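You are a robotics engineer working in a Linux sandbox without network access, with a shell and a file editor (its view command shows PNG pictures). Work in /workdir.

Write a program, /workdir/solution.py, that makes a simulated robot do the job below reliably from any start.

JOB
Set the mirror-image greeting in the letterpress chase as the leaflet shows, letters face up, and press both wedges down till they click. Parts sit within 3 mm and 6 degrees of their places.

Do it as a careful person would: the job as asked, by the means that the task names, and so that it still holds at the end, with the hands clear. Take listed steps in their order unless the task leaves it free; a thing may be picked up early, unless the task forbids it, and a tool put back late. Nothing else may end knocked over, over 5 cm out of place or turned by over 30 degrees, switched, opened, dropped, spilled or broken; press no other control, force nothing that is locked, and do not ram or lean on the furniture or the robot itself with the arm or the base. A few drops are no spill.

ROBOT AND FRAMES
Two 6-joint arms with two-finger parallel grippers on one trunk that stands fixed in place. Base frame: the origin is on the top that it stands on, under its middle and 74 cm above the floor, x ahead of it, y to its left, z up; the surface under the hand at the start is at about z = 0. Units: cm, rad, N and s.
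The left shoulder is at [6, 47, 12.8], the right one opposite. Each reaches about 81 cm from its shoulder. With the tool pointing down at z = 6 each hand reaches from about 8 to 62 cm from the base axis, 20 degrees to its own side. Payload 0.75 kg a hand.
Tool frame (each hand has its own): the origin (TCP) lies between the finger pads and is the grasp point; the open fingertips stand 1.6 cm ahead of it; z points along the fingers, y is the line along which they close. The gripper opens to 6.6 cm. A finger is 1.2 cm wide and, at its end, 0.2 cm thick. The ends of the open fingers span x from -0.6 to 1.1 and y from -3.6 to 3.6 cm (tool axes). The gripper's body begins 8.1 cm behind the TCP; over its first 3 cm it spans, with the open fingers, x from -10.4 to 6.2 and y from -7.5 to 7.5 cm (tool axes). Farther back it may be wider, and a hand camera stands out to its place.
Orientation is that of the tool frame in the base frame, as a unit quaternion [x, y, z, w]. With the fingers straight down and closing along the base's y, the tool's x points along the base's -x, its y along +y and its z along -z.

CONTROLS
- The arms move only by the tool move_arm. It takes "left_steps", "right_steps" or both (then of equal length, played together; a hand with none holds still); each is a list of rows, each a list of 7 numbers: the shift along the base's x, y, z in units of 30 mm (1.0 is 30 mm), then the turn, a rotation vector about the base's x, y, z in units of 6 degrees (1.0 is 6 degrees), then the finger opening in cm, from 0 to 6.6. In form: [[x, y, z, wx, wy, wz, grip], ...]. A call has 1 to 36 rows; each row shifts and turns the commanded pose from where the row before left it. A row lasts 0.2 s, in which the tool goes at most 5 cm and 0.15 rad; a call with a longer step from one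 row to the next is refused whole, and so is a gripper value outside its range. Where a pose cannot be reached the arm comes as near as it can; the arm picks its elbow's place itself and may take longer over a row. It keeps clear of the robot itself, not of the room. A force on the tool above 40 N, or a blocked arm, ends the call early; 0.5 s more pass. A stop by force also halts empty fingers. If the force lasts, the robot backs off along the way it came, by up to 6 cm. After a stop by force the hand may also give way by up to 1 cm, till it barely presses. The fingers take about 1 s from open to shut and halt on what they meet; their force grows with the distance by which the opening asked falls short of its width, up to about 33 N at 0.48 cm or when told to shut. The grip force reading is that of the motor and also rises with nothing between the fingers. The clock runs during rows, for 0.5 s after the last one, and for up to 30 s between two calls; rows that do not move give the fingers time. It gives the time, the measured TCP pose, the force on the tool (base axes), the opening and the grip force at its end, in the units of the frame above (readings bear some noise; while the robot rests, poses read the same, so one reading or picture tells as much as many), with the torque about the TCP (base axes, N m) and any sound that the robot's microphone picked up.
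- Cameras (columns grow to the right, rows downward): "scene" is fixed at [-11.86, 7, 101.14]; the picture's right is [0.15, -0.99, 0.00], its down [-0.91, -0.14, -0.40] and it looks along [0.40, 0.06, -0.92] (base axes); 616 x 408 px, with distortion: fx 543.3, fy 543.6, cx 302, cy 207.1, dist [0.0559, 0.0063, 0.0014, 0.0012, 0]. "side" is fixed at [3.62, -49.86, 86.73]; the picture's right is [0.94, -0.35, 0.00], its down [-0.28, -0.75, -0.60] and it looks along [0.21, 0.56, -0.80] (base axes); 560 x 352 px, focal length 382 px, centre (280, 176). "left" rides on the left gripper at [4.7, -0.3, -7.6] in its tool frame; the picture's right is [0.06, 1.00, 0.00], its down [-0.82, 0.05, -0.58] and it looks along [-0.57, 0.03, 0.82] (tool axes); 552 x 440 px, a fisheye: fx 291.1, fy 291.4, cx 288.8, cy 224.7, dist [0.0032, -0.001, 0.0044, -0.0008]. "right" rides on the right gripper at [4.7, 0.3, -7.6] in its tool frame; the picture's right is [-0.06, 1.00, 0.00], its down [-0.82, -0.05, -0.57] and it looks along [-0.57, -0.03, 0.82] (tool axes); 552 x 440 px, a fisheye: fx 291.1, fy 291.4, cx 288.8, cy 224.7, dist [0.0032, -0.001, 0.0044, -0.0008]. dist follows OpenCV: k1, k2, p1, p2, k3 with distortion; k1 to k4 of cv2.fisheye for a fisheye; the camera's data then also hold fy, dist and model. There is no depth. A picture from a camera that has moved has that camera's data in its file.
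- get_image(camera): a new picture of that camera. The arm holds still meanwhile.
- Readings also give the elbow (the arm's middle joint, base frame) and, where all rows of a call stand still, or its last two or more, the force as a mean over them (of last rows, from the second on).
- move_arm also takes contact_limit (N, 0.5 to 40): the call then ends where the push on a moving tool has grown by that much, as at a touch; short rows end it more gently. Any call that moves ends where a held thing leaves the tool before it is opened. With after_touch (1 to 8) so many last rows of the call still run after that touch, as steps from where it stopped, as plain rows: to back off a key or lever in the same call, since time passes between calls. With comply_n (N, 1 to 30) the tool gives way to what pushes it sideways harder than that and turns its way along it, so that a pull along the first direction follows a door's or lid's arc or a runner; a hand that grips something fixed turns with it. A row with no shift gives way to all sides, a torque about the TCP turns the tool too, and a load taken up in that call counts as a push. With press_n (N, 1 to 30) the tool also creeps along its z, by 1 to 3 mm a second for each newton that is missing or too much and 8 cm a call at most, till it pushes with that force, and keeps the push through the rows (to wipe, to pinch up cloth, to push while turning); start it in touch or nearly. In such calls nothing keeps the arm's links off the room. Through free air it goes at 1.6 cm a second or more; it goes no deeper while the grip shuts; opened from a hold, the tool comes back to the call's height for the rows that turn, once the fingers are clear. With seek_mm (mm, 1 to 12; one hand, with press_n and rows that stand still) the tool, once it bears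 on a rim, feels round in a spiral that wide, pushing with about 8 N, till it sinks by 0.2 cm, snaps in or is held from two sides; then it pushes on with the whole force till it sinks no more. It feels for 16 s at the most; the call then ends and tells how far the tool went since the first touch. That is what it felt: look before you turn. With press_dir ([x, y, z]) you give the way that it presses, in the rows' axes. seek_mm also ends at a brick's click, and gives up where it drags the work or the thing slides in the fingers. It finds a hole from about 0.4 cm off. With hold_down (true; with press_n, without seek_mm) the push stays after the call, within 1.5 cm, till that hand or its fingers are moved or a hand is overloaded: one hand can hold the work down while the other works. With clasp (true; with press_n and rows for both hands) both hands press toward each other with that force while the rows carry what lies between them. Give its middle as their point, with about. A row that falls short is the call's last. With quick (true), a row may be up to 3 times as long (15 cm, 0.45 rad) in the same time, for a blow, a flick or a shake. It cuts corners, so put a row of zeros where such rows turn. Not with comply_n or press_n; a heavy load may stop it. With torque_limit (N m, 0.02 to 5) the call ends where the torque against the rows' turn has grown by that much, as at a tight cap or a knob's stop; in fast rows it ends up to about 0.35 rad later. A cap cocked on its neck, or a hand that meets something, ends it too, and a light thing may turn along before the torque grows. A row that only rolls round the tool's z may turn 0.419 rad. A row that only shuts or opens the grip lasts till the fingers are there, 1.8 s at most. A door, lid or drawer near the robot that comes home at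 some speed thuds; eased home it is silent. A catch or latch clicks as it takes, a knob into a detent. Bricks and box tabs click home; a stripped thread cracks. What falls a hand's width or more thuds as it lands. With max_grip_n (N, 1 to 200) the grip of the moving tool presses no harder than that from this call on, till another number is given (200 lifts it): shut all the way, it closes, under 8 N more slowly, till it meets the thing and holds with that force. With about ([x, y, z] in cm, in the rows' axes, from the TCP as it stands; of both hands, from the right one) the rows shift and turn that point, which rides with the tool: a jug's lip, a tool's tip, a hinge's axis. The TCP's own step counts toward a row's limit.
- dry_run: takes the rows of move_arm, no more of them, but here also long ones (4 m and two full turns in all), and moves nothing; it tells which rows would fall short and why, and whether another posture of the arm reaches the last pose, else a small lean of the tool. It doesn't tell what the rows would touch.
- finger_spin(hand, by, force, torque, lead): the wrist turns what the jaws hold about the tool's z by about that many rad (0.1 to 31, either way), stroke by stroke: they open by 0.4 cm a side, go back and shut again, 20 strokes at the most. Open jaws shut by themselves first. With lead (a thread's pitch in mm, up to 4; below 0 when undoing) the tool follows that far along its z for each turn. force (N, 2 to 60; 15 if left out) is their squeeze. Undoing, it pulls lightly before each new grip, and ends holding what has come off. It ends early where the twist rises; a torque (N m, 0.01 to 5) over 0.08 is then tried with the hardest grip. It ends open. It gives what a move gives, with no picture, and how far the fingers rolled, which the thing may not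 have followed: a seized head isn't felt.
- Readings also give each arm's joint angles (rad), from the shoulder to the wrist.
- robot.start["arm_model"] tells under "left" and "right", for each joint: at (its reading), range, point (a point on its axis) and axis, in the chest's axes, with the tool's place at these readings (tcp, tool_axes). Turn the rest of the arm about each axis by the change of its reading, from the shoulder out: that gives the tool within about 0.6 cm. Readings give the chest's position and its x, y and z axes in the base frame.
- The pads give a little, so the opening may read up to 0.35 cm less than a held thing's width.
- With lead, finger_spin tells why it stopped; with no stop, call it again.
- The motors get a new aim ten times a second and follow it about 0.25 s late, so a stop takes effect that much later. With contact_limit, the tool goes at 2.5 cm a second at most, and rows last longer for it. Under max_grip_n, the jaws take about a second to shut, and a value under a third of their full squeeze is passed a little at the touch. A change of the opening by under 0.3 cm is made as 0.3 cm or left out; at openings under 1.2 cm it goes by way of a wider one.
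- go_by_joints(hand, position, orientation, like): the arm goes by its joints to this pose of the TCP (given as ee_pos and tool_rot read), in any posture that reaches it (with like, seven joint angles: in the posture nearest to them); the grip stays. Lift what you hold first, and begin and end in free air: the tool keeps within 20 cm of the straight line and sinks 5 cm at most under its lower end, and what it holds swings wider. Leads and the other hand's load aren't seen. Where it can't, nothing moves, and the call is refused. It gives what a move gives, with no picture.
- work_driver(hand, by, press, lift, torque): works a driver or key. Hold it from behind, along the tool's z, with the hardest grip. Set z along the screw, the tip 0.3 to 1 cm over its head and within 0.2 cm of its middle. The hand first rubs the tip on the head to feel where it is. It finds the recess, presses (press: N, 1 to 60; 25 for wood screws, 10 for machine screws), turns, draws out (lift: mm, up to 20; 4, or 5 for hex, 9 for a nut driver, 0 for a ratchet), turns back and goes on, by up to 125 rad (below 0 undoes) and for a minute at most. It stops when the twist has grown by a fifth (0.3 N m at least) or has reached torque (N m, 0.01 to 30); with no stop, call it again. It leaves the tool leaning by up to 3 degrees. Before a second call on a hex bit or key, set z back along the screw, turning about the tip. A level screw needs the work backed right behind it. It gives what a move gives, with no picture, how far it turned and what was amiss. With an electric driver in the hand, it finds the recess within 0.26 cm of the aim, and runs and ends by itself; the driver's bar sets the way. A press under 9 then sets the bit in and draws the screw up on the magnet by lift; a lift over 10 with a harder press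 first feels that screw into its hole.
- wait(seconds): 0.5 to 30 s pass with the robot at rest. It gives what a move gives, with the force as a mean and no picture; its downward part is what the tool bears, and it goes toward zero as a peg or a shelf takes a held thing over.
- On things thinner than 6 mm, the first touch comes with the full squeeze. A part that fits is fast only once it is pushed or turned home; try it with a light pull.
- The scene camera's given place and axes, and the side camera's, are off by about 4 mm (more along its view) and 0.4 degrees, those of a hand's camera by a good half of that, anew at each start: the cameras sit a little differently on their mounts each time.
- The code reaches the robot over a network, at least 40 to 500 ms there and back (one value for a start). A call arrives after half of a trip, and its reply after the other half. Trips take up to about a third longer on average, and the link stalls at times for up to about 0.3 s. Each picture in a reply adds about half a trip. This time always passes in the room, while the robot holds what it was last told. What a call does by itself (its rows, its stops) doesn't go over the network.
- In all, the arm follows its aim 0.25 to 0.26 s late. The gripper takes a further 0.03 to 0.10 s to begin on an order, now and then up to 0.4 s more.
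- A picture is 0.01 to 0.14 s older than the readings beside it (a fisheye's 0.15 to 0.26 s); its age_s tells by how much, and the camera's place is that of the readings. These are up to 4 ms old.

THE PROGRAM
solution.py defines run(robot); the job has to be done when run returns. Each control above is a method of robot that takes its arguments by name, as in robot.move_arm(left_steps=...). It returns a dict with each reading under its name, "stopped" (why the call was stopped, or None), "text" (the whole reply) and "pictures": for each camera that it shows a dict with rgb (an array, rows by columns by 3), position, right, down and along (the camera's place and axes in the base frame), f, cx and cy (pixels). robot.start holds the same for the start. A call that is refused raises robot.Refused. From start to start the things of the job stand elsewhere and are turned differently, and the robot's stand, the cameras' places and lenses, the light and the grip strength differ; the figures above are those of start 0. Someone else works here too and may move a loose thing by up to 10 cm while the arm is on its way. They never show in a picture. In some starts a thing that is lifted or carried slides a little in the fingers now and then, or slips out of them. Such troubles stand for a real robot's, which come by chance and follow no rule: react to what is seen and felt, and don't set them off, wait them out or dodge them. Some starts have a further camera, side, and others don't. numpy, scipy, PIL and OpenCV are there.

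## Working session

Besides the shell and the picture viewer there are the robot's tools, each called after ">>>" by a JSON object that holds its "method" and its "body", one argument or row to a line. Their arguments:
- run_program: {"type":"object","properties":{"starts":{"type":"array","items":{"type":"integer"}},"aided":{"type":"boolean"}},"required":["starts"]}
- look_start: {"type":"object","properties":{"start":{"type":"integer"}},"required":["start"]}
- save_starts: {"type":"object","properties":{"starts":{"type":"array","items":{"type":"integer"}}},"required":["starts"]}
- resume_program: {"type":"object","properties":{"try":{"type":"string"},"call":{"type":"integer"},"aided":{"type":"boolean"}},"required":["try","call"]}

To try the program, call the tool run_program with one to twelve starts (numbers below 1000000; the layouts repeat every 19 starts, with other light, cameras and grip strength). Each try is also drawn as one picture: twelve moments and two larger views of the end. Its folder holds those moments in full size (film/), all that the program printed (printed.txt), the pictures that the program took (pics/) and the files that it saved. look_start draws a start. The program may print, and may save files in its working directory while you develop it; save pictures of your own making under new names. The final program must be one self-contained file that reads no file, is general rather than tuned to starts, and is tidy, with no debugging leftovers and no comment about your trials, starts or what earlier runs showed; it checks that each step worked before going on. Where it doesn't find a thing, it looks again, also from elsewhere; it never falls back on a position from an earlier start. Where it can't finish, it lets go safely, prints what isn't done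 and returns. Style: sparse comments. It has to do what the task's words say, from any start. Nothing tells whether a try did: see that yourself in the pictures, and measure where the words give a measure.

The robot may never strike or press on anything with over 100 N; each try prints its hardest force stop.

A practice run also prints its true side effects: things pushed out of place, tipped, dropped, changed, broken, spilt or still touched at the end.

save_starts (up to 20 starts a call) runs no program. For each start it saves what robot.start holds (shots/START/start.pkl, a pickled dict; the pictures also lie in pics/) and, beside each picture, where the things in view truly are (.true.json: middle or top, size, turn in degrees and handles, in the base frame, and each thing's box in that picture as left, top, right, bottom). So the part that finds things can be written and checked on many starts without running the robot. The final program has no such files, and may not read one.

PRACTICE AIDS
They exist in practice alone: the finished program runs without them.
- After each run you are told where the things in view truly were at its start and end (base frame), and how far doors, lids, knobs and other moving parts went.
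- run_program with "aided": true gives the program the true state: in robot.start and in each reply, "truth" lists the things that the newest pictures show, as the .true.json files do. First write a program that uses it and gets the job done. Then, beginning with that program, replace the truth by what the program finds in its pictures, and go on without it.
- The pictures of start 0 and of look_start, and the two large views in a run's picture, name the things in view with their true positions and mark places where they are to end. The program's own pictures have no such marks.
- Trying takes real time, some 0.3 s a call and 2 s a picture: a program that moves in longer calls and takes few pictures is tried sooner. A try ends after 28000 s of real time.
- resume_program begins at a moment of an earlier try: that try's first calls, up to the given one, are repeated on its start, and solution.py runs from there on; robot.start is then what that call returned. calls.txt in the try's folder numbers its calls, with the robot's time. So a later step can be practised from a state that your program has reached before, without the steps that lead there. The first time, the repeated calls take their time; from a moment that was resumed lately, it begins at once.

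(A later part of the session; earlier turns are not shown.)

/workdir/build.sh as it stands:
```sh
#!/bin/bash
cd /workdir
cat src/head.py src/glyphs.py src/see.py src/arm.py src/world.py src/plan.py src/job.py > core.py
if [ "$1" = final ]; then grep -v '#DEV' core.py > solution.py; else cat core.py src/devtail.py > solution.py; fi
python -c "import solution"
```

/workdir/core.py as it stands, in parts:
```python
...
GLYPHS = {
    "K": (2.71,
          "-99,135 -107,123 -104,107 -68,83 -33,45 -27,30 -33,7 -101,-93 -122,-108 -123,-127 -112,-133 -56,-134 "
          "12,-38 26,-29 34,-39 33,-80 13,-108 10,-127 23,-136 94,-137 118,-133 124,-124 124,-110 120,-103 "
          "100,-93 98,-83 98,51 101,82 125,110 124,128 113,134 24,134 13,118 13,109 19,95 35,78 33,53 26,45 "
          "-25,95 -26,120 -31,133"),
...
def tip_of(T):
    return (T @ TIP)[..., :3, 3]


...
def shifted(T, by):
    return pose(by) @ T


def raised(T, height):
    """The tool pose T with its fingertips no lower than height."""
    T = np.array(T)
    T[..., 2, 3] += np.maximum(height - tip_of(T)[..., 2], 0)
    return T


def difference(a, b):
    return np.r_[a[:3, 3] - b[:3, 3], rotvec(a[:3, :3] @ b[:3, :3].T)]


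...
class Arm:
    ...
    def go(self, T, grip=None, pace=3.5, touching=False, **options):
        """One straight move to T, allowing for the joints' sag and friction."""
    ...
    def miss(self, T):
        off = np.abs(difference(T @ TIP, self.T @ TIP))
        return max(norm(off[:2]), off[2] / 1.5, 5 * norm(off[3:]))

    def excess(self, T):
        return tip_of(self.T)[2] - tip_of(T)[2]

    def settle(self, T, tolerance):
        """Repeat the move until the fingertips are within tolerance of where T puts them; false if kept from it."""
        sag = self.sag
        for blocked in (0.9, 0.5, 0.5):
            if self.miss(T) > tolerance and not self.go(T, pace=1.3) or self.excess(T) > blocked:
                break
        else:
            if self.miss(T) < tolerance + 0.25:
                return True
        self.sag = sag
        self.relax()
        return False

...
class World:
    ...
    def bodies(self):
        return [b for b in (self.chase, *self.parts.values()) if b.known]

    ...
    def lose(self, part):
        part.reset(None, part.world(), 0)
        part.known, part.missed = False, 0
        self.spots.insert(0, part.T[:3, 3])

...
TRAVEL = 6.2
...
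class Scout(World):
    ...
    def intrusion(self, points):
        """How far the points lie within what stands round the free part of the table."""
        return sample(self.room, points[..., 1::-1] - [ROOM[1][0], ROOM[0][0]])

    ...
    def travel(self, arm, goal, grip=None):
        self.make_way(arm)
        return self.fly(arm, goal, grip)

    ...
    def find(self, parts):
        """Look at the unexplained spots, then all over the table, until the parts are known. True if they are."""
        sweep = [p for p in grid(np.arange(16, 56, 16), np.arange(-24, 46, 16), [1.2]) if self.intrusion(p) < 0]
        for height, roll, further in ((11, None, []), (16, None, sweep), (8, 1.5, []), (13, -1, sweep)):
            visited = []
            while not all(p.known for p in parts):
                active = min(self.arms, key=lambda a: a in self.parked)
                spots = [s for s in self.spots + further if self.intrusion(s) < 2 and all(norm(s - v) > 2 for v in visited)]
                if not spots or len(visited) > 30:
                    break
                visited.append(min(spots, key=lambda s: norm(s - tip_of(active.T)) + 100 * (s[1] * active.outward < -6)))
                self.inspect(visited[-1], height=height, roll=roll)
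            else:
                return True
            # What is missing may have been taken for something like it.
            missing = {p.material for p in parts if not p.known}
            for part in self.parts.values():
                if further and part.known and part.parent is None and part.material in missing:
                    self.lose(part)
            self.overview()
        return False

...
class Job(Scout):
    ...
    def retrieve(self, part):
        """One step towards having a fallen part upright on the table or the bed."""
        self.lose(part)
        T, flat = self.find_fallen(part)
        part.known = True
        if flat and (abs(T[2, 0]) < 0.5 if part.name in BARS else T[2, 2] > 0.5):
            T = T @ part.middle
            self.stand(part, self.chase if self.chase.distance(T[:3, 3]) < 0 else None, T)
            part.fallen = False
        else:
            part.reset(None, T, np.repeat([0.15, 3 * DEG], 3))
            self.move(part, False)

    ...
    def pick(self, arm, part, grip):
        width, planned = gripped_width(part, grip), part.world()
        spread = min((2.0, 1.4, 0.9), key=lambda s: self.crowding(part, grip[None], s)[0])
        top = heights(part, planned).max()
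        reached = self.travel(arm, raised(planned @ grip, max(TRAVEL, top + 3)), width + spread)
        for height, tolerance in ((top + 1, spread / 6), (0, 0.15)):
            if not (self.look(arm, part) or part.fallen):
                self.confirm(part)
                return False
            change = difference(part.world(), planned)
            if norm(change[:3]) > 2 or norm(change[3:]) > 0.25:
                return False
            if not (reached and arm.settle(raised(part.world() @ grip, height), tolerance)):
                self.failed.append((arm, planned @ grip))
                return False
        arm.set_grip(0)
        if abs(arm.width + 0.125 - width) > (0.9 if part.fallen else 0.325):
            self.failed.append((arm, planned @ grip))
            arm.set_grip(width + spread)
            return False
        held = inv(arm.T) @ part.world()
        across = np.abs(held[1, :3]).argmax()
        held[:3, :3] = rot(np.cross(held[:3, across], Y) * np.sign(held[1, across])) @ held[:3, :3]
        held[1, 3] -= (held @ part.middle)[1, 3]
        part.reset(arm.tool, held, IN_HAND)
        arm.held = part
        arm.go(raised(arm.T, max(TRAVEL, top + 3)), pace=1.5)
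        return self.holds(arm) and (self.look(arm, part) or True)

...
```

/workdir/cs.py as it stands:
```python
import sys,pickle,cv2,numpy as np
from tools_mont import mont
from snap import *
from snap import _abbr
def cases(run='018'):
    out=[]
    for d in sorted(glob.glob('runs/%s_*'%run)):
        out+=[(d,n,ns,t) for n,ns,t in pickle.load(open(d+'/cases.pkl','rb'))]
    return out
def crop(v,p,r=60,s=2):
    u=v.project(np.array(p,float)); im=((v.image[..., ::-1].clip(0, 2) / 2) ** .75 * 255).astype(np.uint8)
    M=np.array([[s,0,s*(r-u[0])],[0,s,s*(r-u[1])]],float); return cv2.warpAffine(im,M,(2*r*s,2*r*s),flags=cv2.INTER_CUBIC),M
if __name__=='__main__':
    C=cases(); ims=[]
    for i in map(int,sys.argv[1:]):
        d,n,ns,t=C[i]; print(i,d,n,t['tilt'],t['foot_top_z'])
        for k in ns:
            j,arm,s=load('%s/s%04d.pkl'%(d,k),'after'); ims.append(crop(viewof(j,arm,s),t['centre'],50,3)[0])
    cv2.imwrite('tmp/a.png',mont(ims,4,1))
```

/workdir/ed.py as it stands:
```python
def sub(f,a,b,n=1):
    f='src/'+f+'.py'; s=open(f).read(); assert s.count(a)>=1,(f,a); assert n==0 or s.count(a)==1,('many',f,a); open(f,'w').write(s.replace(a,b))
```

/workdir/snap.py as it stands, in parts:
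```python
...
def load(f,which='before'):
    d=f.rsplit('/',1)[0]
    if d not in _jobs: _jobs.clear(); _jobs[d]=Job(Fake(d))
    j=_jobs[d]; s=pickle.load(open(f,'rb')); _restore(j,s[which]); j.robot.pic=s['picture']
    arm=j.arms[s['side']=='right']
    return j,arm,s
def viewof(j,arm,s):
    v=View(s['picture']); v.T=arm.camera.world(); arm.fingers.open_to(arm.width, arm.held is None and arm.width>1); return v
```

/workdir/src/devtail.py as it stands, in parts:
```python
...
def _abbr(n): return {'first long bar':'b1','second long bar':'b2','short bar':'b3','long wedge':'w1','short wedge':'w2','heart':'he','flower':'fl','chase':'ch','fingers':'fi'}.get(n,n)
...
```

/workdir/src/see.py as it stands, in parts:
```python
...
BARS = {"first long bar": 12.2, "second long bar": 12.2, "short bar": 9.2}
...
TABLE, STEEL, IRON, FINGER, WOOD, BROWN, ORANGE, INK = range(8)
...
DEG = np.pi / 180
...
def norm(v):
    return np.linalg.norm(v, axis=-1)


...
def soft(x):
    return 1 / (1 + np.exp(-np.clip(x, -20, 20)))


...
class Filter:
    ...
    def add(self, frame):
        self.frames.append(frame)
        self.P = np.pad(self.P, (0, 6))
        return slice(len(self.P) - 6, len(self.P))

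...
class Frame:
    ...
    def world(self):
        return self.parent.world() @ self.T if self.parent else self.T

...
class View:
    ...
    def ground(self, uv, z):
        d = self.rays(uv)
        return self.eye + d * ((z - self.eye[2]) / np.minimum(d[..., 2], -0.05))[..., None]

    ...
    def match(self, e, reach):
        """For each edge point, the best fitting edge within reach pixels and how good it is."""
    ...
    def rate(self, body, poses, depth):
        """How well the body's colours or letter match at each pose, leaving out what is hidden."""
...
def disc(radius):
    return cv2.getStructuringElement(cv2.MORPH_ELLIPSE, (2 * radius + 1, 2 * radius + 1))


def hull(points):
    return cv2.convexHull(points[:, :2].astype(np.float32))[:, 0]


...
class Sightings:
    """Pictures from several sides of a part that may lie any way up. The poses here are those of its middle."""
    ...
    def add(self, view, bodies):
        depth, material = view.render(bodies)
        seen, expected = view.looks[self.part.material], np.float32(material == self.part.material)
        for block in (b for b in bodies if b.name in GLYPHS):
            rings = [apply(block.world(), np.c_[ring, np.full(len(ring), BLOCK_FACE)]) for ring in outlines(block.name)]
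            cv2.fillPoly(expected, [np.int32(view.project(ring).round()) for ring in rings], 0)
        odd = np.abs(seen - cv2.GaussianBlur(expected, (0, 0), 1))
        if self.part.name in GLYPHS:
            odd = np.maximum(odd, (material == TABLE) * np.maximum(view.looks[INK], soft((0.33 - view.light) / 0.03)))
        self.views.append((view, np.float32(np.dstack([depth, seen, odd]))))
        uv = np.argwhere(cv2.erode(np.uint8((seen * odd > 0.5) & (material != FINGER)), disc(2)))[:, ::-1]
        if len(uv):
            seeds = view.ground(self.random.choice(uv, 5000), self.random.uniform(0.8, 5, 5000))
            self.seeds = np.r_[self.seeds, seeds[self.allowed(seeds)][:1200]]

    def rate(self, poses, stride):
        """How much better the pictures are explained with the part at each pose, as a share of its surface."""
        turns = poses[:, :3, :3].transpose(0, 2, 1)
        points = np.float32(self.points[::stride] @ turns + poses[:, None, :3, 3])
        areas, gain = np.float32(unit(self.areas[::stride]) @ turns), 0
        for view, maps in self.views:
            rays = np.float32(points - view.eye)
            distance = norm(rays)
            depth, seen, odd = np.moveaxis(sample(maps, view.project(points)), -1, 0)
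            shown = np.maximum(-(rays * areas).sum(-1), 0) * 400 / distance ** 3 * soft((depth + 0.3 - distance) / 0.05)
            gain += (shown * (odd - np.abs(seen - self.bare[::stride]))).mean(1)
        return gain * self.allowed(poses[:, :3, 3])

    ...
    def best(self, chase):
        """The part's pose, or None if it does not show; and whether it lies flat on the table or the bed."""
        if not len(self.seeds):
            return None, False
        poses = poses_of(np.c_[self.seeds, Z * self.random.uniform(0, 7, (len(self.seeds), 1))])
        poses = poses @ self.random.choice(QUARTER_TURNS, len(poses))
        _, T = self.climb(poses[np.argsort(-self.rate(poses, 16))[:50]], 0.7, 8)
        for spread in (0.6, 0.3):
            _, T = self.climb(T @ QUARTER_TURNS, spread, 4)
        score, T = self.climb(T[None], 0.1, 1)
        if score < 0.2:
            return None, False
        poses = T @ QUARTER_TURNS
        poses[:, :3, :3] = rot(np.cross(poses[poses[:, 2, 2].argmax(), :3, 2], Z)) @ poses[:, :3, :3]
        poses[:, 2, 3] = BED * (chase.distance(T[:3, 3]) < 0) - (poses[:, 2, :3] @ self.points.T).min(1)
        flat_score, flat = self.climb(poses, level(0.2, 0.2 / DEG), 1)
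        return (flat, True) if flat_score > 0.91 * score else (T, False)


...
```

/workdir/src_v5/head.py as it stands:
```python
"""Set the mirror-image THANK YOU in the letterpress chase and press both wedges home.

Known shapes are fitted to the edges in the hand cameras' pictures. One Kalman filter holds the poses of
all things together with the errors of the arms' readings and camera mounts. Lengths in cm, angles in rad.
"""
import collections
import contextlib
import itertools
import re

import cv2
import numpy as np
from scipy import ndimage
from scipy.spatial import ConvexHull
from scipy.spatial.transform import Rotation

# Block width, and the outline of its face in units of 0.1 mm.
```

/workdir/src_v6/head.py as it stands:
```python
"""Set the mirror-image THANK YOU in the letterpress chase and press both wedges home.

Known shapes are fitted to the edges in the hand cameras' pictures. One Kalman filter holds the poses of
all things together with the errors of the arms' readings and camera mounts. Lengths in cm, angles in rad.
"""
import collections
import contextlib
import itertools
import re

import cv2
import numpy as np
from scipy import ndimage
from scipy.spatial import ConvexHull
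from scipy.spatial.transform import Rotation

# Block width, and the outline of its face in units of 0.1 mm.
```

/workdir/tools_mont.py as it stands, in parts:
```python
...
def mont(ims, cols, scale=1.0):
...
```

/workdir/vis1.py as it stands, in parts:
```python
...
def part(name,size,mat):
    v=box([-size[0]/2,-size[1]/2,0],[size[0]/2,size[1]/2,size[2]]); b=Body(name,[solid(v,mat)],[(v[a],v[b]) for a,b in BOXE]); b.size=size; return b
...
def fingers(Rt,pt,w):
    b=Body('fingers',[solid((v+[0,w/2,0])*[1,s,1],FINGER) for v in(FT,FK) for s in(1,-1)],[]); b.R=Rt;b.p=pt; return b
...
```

```bash
cd /workdir && grep -nE "FOUND|RETRIEVE|look|PICK" runs/019_start302/log.txt | sed -n '/FOUND N flat/,$p' | head -32 | cut -c1-140; cat tools_mont.py | head -20; grep -n -A22 "FOUND b2" runs/019_start306/log.txt | cut -c1-170
```

```text
104:  FOUND N flat (32.89 5.87 2.04) t90 z (0.80 3.28) true ('(33.40 5.70 2.00)', 90, [0.8, 3.3])
108:#87 t162 PICK right N (1.3 0.0 1.8)lean48 yaw-0
110:  #89 look r ch:149/0.83 N:80/0.78 A:27/0.59 N est(2.45 -3.17 1.26) y10.9 t90.3 true(3.56 -2.91 0.00) y15 t90
112:  #91 look r ch:118/0.79 K:24/0.62 N:77/0.79 A:16/0.44 N est(2.44 -3.17 1.26) y-7.5 t90.4 true(3.56 -2.91 0.00) y15 t90
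116:  #95 look r ch:141/0.78 N:62/0.79 A:28/0.57 U:26/0.62 N est(2.40 -3.36 5.39) y35.1 t91.0 true(3.56 -3.11 4.10) y122 t90 tip-in-part(-0.
119:  #97 look r N:67/0.90 tip-in-part(-0.33 -0.02 1.06) lean48.5
125:  #103 look r ch:16/0.94 UNSEEN
126:#103 t186 RETRIEVE N
129:  #105 look r ch:48/0.75
131:  #107 look r ch:14/0.64
133:  #109 look r ch:85/0.82
135:  #111 look r ch:61/0.79 K:12/0.58
137:  #114 look r
139:  #116 look r
142:  #119 look r
145:  #122 look r ch:20/0.80 fi:84/0.50
146:  FOUND N aloft (37.30 -29.98 5.20) t98 z (3.37 6.99) true ('(27.60 -18.20 1.20)', 0, [0.0, 2.3])
148:#124 t244 PICK right N (-0.7 -0.0 -0.3)
151:  #127 look r N:26/0.04 fi:79/0.63 tip-in-part(-4.30 1.55 0.45) lean131.7 UNSEEN
153:  #129 look r N:30/0.03 fi:83/0.63 tip-in-part(-2.61 1.09 0.78) lean132.0 UNSEEN
157:#132 t270 RETRIEVE N
162:  #136 look r
164:  #138 look r fi:84/0.56
166:  #140 look r fi:73/0.56
169:  #143 look r fi:65/0.38
171:  #146 look r fi:84/0.63
173:  #148 look r
176:  #151 look r
179:  #154 look r fi:76/0.51
180:  FOUND N aloft (49.65 -34.98 3.37) t148 z (1.60 4.94) true ('(27.60 -18.20 1.20)', 0, [0.0, 2.3])
182:#156 t335 PICK right N (0.6 -0.0 -0.8)
185:  #159 look r N:40/0.00 fi:84/0.57 tip-in-part(-1.72 0.82 -3.22) lean173.2 UNSEEN
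import cv2, numpy as np, sys, glob
def mont(ims, cols, scale=1.0):
    ims=[cv2.resize(i,None,fx=scale,fy=scale,interpolation=cv2.INTER_CUBIC if scale>1 else cv2.INTER_AREA) for i in ims]
    h=max(i.shape[0] for i in ims); w=max(i.shape[1] for i in ims)
    rows=(len(ims)+cols-1)//cols
    out=np.zeros((rows*h,cols*w,3),np.uint8)
    for k,i in enumerate(ims):
        if i.ndim==2: i=np.dstack([i]*3)
        out[(k//cols)*h:(k//cols)*h+i.shape[0],(k%cols)*w:(k%cols)*w+i.shape[1]]=i
    return out
if __name__=='__main__':
    ims=[]
    for a in sys.argv[1:]:
        if not a.isdigit(): run=a; continue
        ims.append(cv2.imread('runs/%s/v%04d.jpg'%(run,int(a)))[:430])
    cv2.imwrite('tmp/a.png',mont(ims,2,.85))
532:  FOUND b2 flat (29.84 -10.34 0.80) t90 z (-0.00 1.60) true ('(30.00 -10.00 1.10)', 44, [-0.1, 2.2])
533-#471 t944 SET b2
534-#471 t944 SHOVE he up
535-  #472 go r (24.2 -6.7 5.2) miss(-0.20 -0.01 -0.01) (-0.1 -0.3 0.6) w0.00 F(-4 -10 -1)
536-  #473 look r ch:211/0.70 he:41/0.90 w1:37/0.65 he est(0.00 -0.24 0.00) y0.5 t0.0 true(-0.02 -0.23 0.00) y0 t0
537-  #474 go r (24.1 -6.7 3.7) miss(-0.14 -0.04 -0.02) (0.3 -0.1 -0.0) w0.00 F(1 -0 4)
538-  #475 go r (24.1 -6.7 2.2) miss(-0.14 -0.07 -0.25) (-0.4 0.2 -0.0) w0.00 F(-4 -7 0)
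539-  #476 go r (24.1 -6.7 2.2) miss(0.30 0.23 0.07) (0.4 -0.1 0.1) w0.00 F(2 0 -6)
540-  #477 go r (24.1 -6.7 2.2) miss(-0.05 -0.04 -0.02) (0.0 -0.0 -0.5) w0.00 F(3 6 -4)
541-  #478 go r (23.7 -6.0 2.2) miss(0.08 -0.18 0.07) (0.1 -0.0 0.1) w0.00 F(-6 -12 2)
542-  #479 go r (23.7 -6.0 2.2) miss(0.11 -0.18 0.06) (0.2 -0.1 -0.1) w0.00 F(5 7 4)
543-  #480 go r (23.7 -6.0 2.2) miss(0.11 -0.18 0.06) (0.2 -0.1 -0.1) w0.00 F(4 7 4)
544-  #481 go r (24.0 -6.4 2.2) miss(0.05 0.15 0.07) (0.0 -0.0 0.1) w0.00 F(5 12 -3)
545-  #482 go r (24.0 -6.4 6.2) miss(-0.05 0.01 0.02) (0.1 0.1 -0.1) w0.00 F(0 2 -7)
546-  #483 grip 6.6 -> 6.60 f0
547-  #484 look r ch:555/0.87 he:48/0.85 he est(0.03 -0.01 0.00) y0.2 t0.0 true(0.04 0.08 0.00) y0 t0
548-#484 t978 SET b2
549-  plans [(22.9, 'r', 'in'), (23.1, 'r', 'in'), (23.1, 'r', 'in')]
550-#486 t978 PICK right b2 (0.4 0.0 2.5)lean0 yaw-0
551-  #487 go r (29.9 -10.4 6.2) miss(0.11 -0.16 0.01) (0.0 0.0 -0.0) w2.44 F(8 11 -1)
552-  #488 look r ch:415/0.79 Y:17/0.53 b2:80/0.04 tip-in-part(0.07 -0.16 6.24) lean0.1 UNSEEN
553-#488 t981 CONFIRM b2
554-#488 t981 INSPECT (29.9 -10.4 0.0) b2
```

```bash
cd /workdir && python tools_mont.py 019_start302 105 109 116 127 019_start306 488 494
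```

```text
(no output)
```

View /workdir/tmp/a.png

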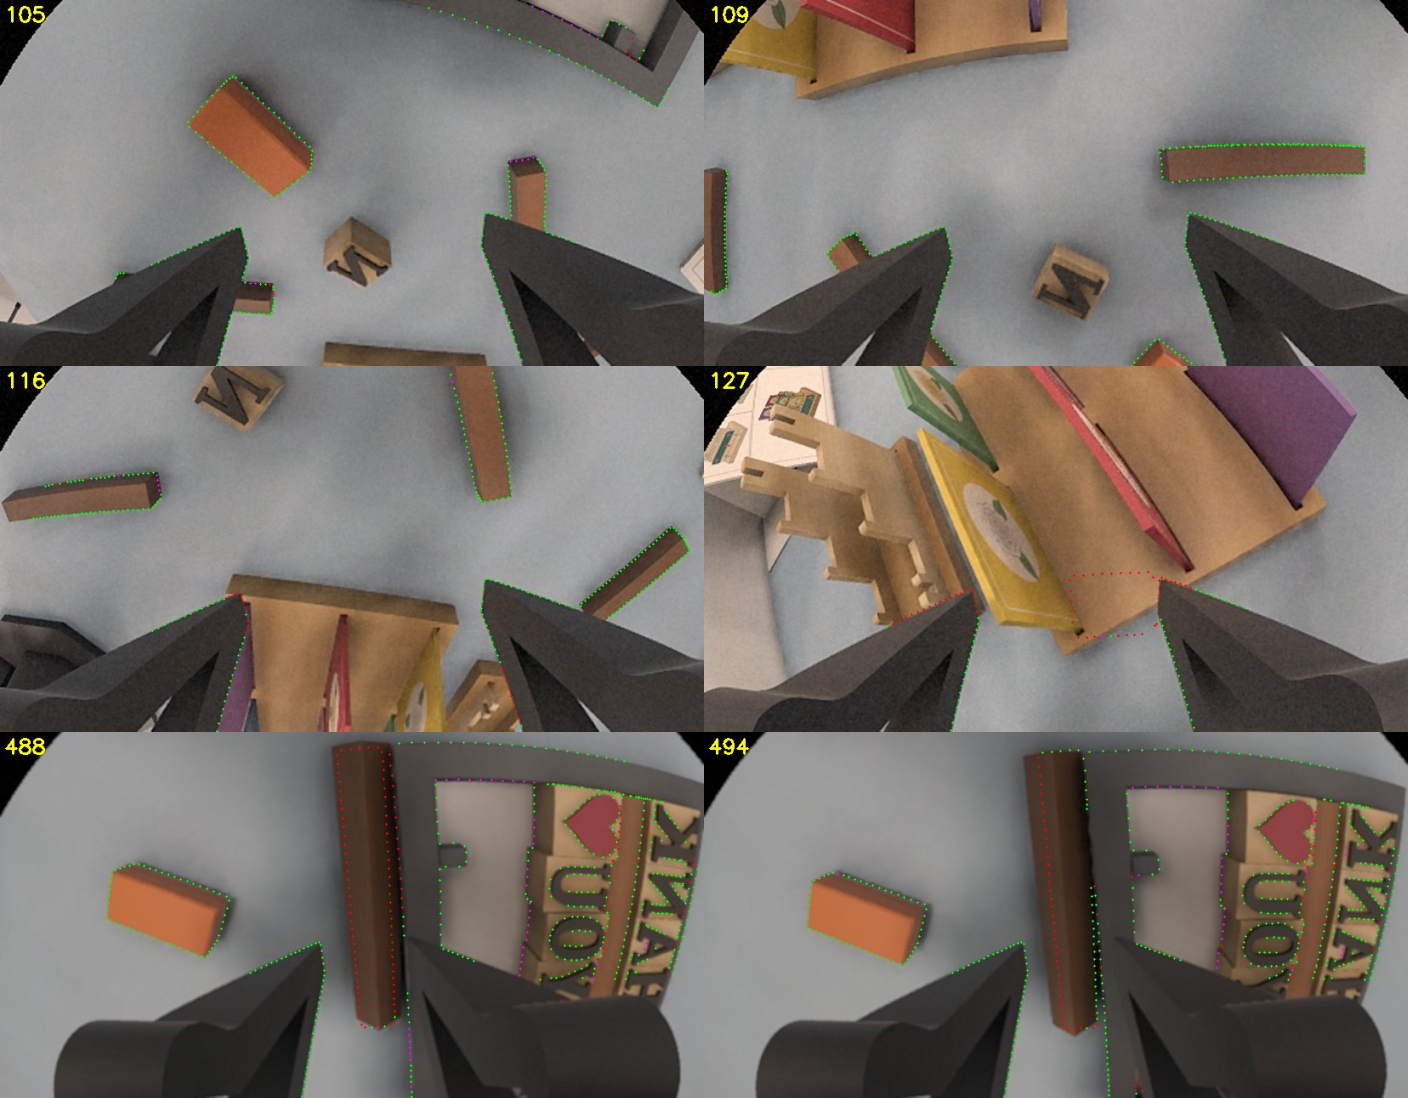

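```bash
cd /workdir && python - <<'E'
import glob,re
for d in sorted(glob.glob('runs/019_*')):
    L=open(d+'/log.txt').read().split('\n'); o=[]
    for i,l in enumerate(L):
        if l.startswith('  turning'):
            k=next(k for k in range(i,i+60) if ' PICK ' in L[k]); n=L[k].split()[4]
            s=[m for x in L[k:k+9] if ' look ' in x for m in re.findall(r' %s:(\S+)'%n,x)[:1]]
            o.append(n+' '+' '.join(s[:2]))
    print(d[-3:],' | '.join(o))
E
grep -n -B14 -A8 "ABANDON" runs/019_start304/log.txt | cut -c1-150
```

```text
300 K 58/0.71 63/0.81 | fl 46/0.89 45/0.84 | b3 54/0.44 55/0.44 | w2 33/0.58 33/0.58
301 A 42/0.81 42/0.81 | A 28/1.00 32/0.75 | A 42/0.83 42/0.86 | fl 32/0.75 16/0.75 | fl 44/0.84 44/0.82 | b2 60/0.72 56/0.77
302 N 80/0.78 77/0.79 | N 26/0.04 30/0.03 | N 40/0.00 42/0.00
303 N 77/0.65 79/0.66 | O 22/0.91 21/0.95 | O 22/0.91 24/0.88 | O 40/0.80 40/0.88 | b2 63/0.56 64/0.58 | w2 41/0.95 42/0.90
304 T 28/0.64 28/0.68 | U 30/1.00 30/1.00 | U 28/0.68 28/0.68 | w1 35/0.43 35/0.57
305 H 67/0.63 72/0.64 | Y 28/0.61 28/0.61 | b2 69/0.12 70/0.06 | w2 37/0.97 36/1.00
306 O 50/0.94 59/0.95
307 O 22/0.73 22/0.73
239-  turning [(-2.6, 'l', 'w3.0', 't20'), (12.8, 'r', 'w3.0', 't97')]
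240-#203 t377 PICK left T (1.0 0.0 2.2)lean62 yaw180
241-  #204 go l (37.3 12.3 6.2) miss(-0.16 0.15 -0.04) (0.4 -0.3 -0.2) w4.99 F(11 -7 -3)
242-  #205 look l ch:142/0.89 T:28/0.64 tip-in-part(5.21 0.09 1.28) lean62.5
243-  #206 go l (37.3 12.3 3.0) miss(-0.05 -0.00 -0.01) (-0.1 -0.2 0.0) w4.99 F(1 0 4)
244-  #207 look l ch:81/0.84 T:28/0.68 tip-in-part(2.03 -0.08 1.14) lean61.9
245-  #208 go l (37.3 12.3 0.8) miss(0.01 -0.14 0.02) (-0.1 0.4 0.1) w4.99 F(0 1 5)
246-  #209 grip 0.0 -> 2.87 f33
247-  #210 go l (37.2 12.3 6.2) miss(0.03 0.13 -0.08) (-0.2 0.0 0.1) w2.87 F(2 -2 -9)
248-  #211 look l ch:150/0.87 T:20/0.10 tip-in-part(-0.17 -0.00 1.07) lean61.9 UNSEEN
249-#211 t401 PUT_DOWN left T (44.6 -2.7 0.4)
250-  #212 go l (45.0 -3.0 6.2) miss(-0.03 -0.18 -0.57) (0.5 0.6 0.3) w2.87 F(8 -14 -3)
251-  #213 look l ch:36/0.89 T:20/0.15 b1:44/0.55 b3:19/0.58 tip-in-part(-0.17 -0.00 1.07) lean61.9 UNSEEN
252-  #214 go l (45.0 -3.0 2.3) miss(0.07 0.01 0.50) (-0.6 -0.1 -0.1) w2.87 F(0 -2 4)
253:#215 t412 ABANDON left
254-#215 t412 PUT_DOWN left T (18.0 -18.0 0.0)
255-  #216 go l (45.0 -3.1 6.2) miss(-0.05 -0.03 0.07) (0.1 -0.3 -0.2) w2.87 F(2 -2 -8)
256-  #217 go l (18.1 -18.1 6.2) miss(0.22 -0.33 0.25) (-0.3 0.2 -0.1) w2.87 F(-2 16 0)
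257-  #218 look l ch:15/0.53 T:23/0.65 b1:77/0.55 tip-in-part(-0.37 0.00 0.97) lean44.0
258-  #219 go l (18.2 -18.3 2.0) miss(-0.17 0.17 0.27) (-0.1 0.2 -0.0) w2.87 F(-0 -2 4)
259-  #220 go l (18.2 -18.3 1.0) miss(-0.02 0.27 0.22) (-0.2 -0.1 0.4) w2.87 F(-0 15 5)
260-  #221 go l (18.2 -18.3 1.0) miss(0.09 0.23 0.24) (-0.6 -0.2 -0.2) w2.87 F(1 -12 3)
261-  #222 go l (18.2 -18.3 1.0) miss(0.08 0.23 0.23) (-0.7 -0.4 -0.4) w2.87 F(2 -16 1)
```

```bash
cd /workdir && python - <<'E'
from ed import sub
sub('arm','''            if self.miss(T) > tolerance and not self.go(T, pace=1.3) or self.excess(T) > blocked:
''','''            if self.miss(T) > tolerance and not (self.go(T, pace=1.3) and self.excess(T) < blocked):
''')
sub('arm','''def difference(a, b):''','''def drawn_back(T, height):
    """As raised, but staying in the plane of the fingers."""
    up = Z - T[2, 1] * T[:3, 1]
    return shifted(T, up / up[2] * max(height - tip_of(T)[2], 0))


def difference(a, b):''')
s=open('src/see.py').read()
a=s.index("        odd = np.abs(seen - cv2.GaussianBlur(expected"); b=s.index("    def rate(self, poses, stride)")
s=s[:a]+'''        odd = np.abs(seen - cv2.GaussianBlur(expected, (0, 0), 1))
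        patches = cv2.erode(np.uint8((seen * odd > 0.5) & (material != FINGER)), disc(2))
        if self.part.name in GLYPHS:
            odd = np.maximum(odd, (material == TABLE) * np.maximum(view.looks[INK], soft((0.33 - view.light) / 0.03)))
        for outline in cv2.findContours(patches, cv2.RETR_EXTERNAL, cv2.CHAIN_APPROX_NONE)[0]:
            if cv2.minEnclosingCircle(hull(view.ground(outline[:, 0], 3)))[1] > 0.85 * norm(self.part.size):
                too_big = cv2.dilate(cv2.fillConvexPoly(np.zeros_like(patches), cv2.convexHull(outline), 1), disc(5)) > 0
                odd[too_big], patches[too_big] = 0, 0
        self.views.append((view, np.float32(np.dstack([depth, seen, odd]))))
        if patches.any():
            seeds = view.ground(self.random.choice(np.argwhere(patches), 5000)[:, ::-1], self.random.uniform(0.8, 5, 5000))
            self.seeds = np.r_[self.seeds, seeds[self.allowed(seeds)][:1200]]

'''+s[b:]
s=s.replace("return (flat, True) if flat_score > 0.91 * score else (T, False)","return (flat, True) if flat_score > 0.91 * score and np.abs(T[2, :3]).max() > 0.88 else (T, False)")
open('src/see.py','w').write(s)
sub('job','''        reached = self.travel(arm, raised(planned @ grip, max(TRAVEL, top + 3)), width + spread)''','''        reached = self.travel(arm, drawn_back(planned @ grip, max(TRAVEL, top + 3)), width + spread)''')
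sub('job','arm.settle(raised(part.world() @ grip, height), tolerance)','arm.settle(drawn_back(part.world() @ grip, height), tolerance)')
sub('job','''                return
        self.lose(part)
''','''                return
        self.tries[part, "lost"] += 1
        part.fallen = self.tries[part, "lost"] > 1
        self.lose(part)
''')
sub('job','''        if flat and (abs(T[2, 0]) < 0.5 if part.name in BARS else T[2, 2] > 0.5):''','''        upright = abs(T[2, 0]) < 0.5 if part.name in BARS else T[2, 2] > 0.5
        if flat and upright and self.tries[part, "lost"] < 3:''')
E
./build.sh; cat > loc6.py <<'E'
import sys,time
from cs import *
from snap import _abbr
def cases2(run):
    out=[]
    for d in sorted(glob.glob('runs/%s_*'%run)):
        ns=[]
        for l in open(d+'/log.txt'):
            m=re.match(r'  #(\d+) look',l)
            if m: ns.append(int(m[1]))
            if 'RETRIEVE' in l: ns=[]
            if l.startswith('  FOUND'): out.append((d,l.split()[1],ns[:4],l.strip()))
    return out
C=cases2(sys.argv[1]); ims=[]
for i in (map(int,sys.argv[2:]) if sys.argv[2:] else []):
    d,n,ns,t=C[i]; sg=None
    for k in ns:
        j,arm,s=load('%s/s%04d.pkl'%(d,k),'after'); v=viewof(j,arm,s); part=[p for p in j.parts.values() if _abbr(p.name)==n][0]
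        j.room=pickle.load(open(sorted(glob.glob(d+'/c0*.pkl'))[0],'rb'))['room']; spot=np.r_[part.T[:2,3],1.5]
        sg=sg or Sightings(part,lambda p:(norm(p-spot)<15)&(j.intrusion(p)<1)); sg.add(v,j.bodies()+[arm.fingers])
    T,flat=sg.best(j.chase)
    print(i,d[-3:],t[6:], '=>', T is not None and ('F' if flat else '-',T[:3,3],'t%d sc%.2f'%(np.arccos(np.clip(T[2,2],-1,1))/DEG,sg.rate(T[None],1)[0])),flush=True)
    for v,m in sg.views: ims.append(np.uint8(np.dstack([v.light/2,m[...,1],m[...,2]]).clip(0,1)*255))
if ims: cv2.imwrite('tmp/a.png',mont(ims[:12],4,.6))
else:
    for i,c in enumerate(C): print(i,c[0][-3:],c[1],c[3].split()[2],end='; ')
E
python loc6.py 019; echo; python loc6.py 019 19 20 21
```

```text
0 300 K flat; 1 300 K flat; 2 300 fl aloft; 3 300 fl flat; 4 300 b3 aloft; 5 300 b3 flat; 6 300 w2 flat; 7 300 w2 flat; 8 301 A flat; 9 301 A flat; 10 301 A flat; 11 301 A flat; 12 301 fl aloft; 13 301 fl flat; 14 301 fl flat; 15 301 b2 aloft; 16 301 b2 flat; 17 301 w2 flat; 18 302 N flat; 19 302 N aloft; 20 302 N aloft; 21 303 N flat; 22 303 N flat; 23 303 O aloft; 24 303 O flat; 25 303 O flat; 26 303 O flat; 27 303 b2 aloft; 28 303 b2 flat; 29 303 w2 aloft; 30 303 w2 flat; 31 304 T flat; 32 304 T flat; 33 304 U flat; 34 304 U flat; 35 304 U flat; 36 304 b3 flat; 37 304 w1 aloft; 38 304 w1 flat; 39 305 H flat; 40 305 H flat; 41 305 Y flat; 42 305 Y flat; 43 305 b2 aloft; 44 305 b2 flat; 45 305 w2 aloft; 46 305 w2 flat; 47 306 A flat; 48 306 O aloft; 49 306 O flat; 50 306 b2 flat; 51 307 T flat; 52 307 O flat; 53 307 O flat; 54 307 b2 flat; 55 307 w2 flat; 
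19 302 N aloft (37.30 -29.98 5.20) t98 z (3.37 6.99) true ('(27.60 -18.20 1.20)', 0, [0.0, 2.3]) => ('F', array([ 27.11, -18.08,   1.05]), 't0 sc0.69')
20 302 N aloft (49.65 -34.98 3.37) t148 z (1.60 4.94) true ('(27.60 -18.20 1.20)', 0, [0.0, 2.3]) => ('F', array([ 27.31, -18.2 ,   1.07]), 't0 sc0.37')
21 303 N flat (24.33 1.50 2.30) t90 z (0.80 3.80) true ('(24.60 1.80 2.30)', 90, [0.8, 3.8]) => ('F', array([24.38,  1.49,  2.3 ]), 't90 sc0.74')
```

View /workdir/tmp/a.png

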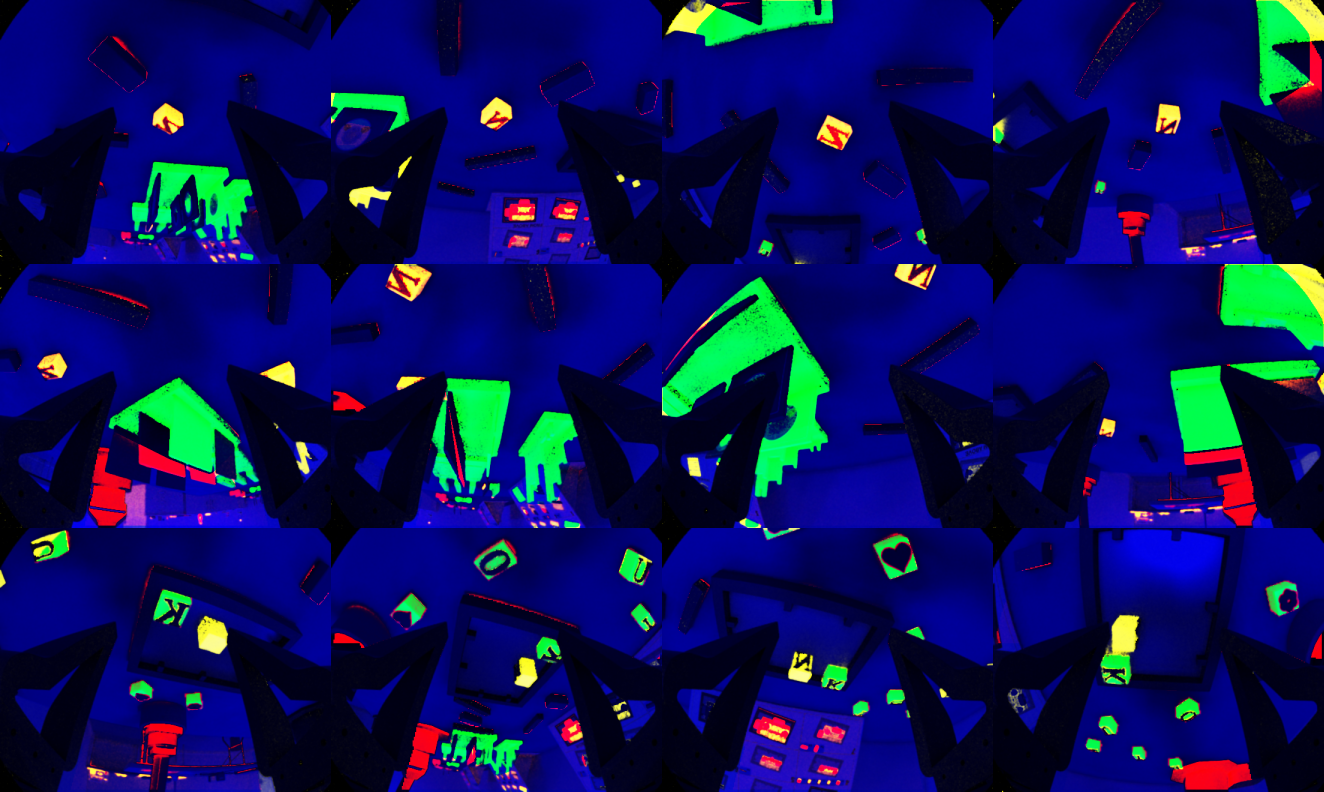

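```bash
cd /workdir && export OMP_NUM_THREADS=1; (python loc6.py 019 2 4 12 15 23 27 33 48 > tmp/l1.txt 2>&1 & python loc6.py 019 37 43 45 50 51 54 42 32 > tmp/l2.txt 2>&1; wait); cat tmp/l1.txt tmp/l2.txt | sed 's/ z ([^)]*)//; s/array//'
```

```text
2 300 fl aloft (30.07 3.35 2.42) t25 true ('(29.60 3.00 2.50)', 28, [0.8, 4.2]) => ('-', ([30.13,  3.35,  2.46]), 't28 sc0.38')
4 300 b3 aloft (29.34 -2.30 2.46) t92 true ('(28.80 -2.60 2.50)', 11, [0.8, 4.2]) => ('-', ([29.35, -2.28,  2.45]), 't90 sc0.72')
12 301 fl aloft (30.26 8.86 2.59) t141 true ('(30.40 8.90 2.40)', 140, [0.6, 4.3]) => ('-', ([30.32,  8.89,  2.59]), 't138 sc0.94')
15 301 b2 aloft (32.12 0.75 3.84) t177 true ('(32.40 0.80 3.90)', 0, [3.1, 4.7]) => ('-', ([32.08,  0.83,  3.99]), 't12 sc0.76')
23 303 O aloft (17.04 6.74 2.58) t152 true ('(17.50 7.00 2.50)', 149, [0.7, 4.2]) => ('-', ([17.04,  6.81,  2.54]), 't149 sc0.76')
27 303 b2 aloft (18.49 -7.81 2.77) t92 true ('(19.10 -7.70 2.70)', 11, [0.8, 4.6]) => ('-', ([18.48, -7.88,  2.78]), 't102 sc0.86')
33 304 U flat (10.35 26.12 1.20) t180 true ('(11.10 27.70 6.90)', 28, [5.1, 8.7]) => ('F', ([10.38, 26.18,  1.2 ]), 't179 sc0.52')
48 306 O aloft (28.78 3.60 4.27) t4 true ('(28.90 4.20 4.30)', 0, [3.1, 5.5]) => ('-', ([28.78,  3.64,  4.21]), 't2 sc0.46')
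37 304 w1 aloft (32.26 -8.73 3.49) t94 true ('(32.30 -8.60 3.40)', 90, [2.0, 4.9]) => ('-', ([32.28, -8.78,  3.38]), 't91 sc1.02')
43 305 b2 aloft (19.36 8.97 2.32) t79 true ('(18.70 8.90 2.40)', 34, [0.8, 4.1]) => ('-', ([19.11,  8.95,  2.52]), 't119 sc0.65')
45 305 w2 aloft (23.88 8.90 2.65) t25 true ('(23.30 8.80 2.80)', 28, [0.7, 4.8]) => ('-', ([23.77,  8.92,  2.8 ]), 't114 sc0.68')
50 306 b2 flat (29.84 -10.34 0.80) t90 true ('(30.00 -10.00 1.10)', 44, [-0.1, 2.2]) => ('-', ([ 29.62, -10.58,   0.96]), 't125 sc0.68')
51 307 T flat (26.96 3.84 1.85) t0 true ('(26.80 4.00 2.00)', 0, [0.8, 3.1]) => ('F', ([27.03,  3.87,  1.85]), 't0 sc0.54')
54 307 b2 flat (47.27 -23.66 0.80) t90 true ('(46.90 -23.60 0.80)', 90, [0.0, 1.6]) => ('F', ([ 47.22, -23.68,   0.8 ]), 't89 sc0.57')
42 305 Y flat (14.51 -14.20 1.05) t0 true ('(13.80 -14.20 1.20)', 0, [0.0, 2.3]) => ('F', ([ 14.51, -14.19,   1.05]), 't0 sc0.62')
32 304 T flat (18.14 -18.14 1.05) t0 true ('(18.20 -18.00 1.20)', 0, [0.0, 2.3]) => ('F', ([ 18.15, -18.14,   1.05]), 't0 sc0.48')
```

```bash
cd /workdir && ./build.sh && cp -r src src_v7 && cat src/exp_slip.py >> solution.py && python -c "import solution"
```

```text
(no output)
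```

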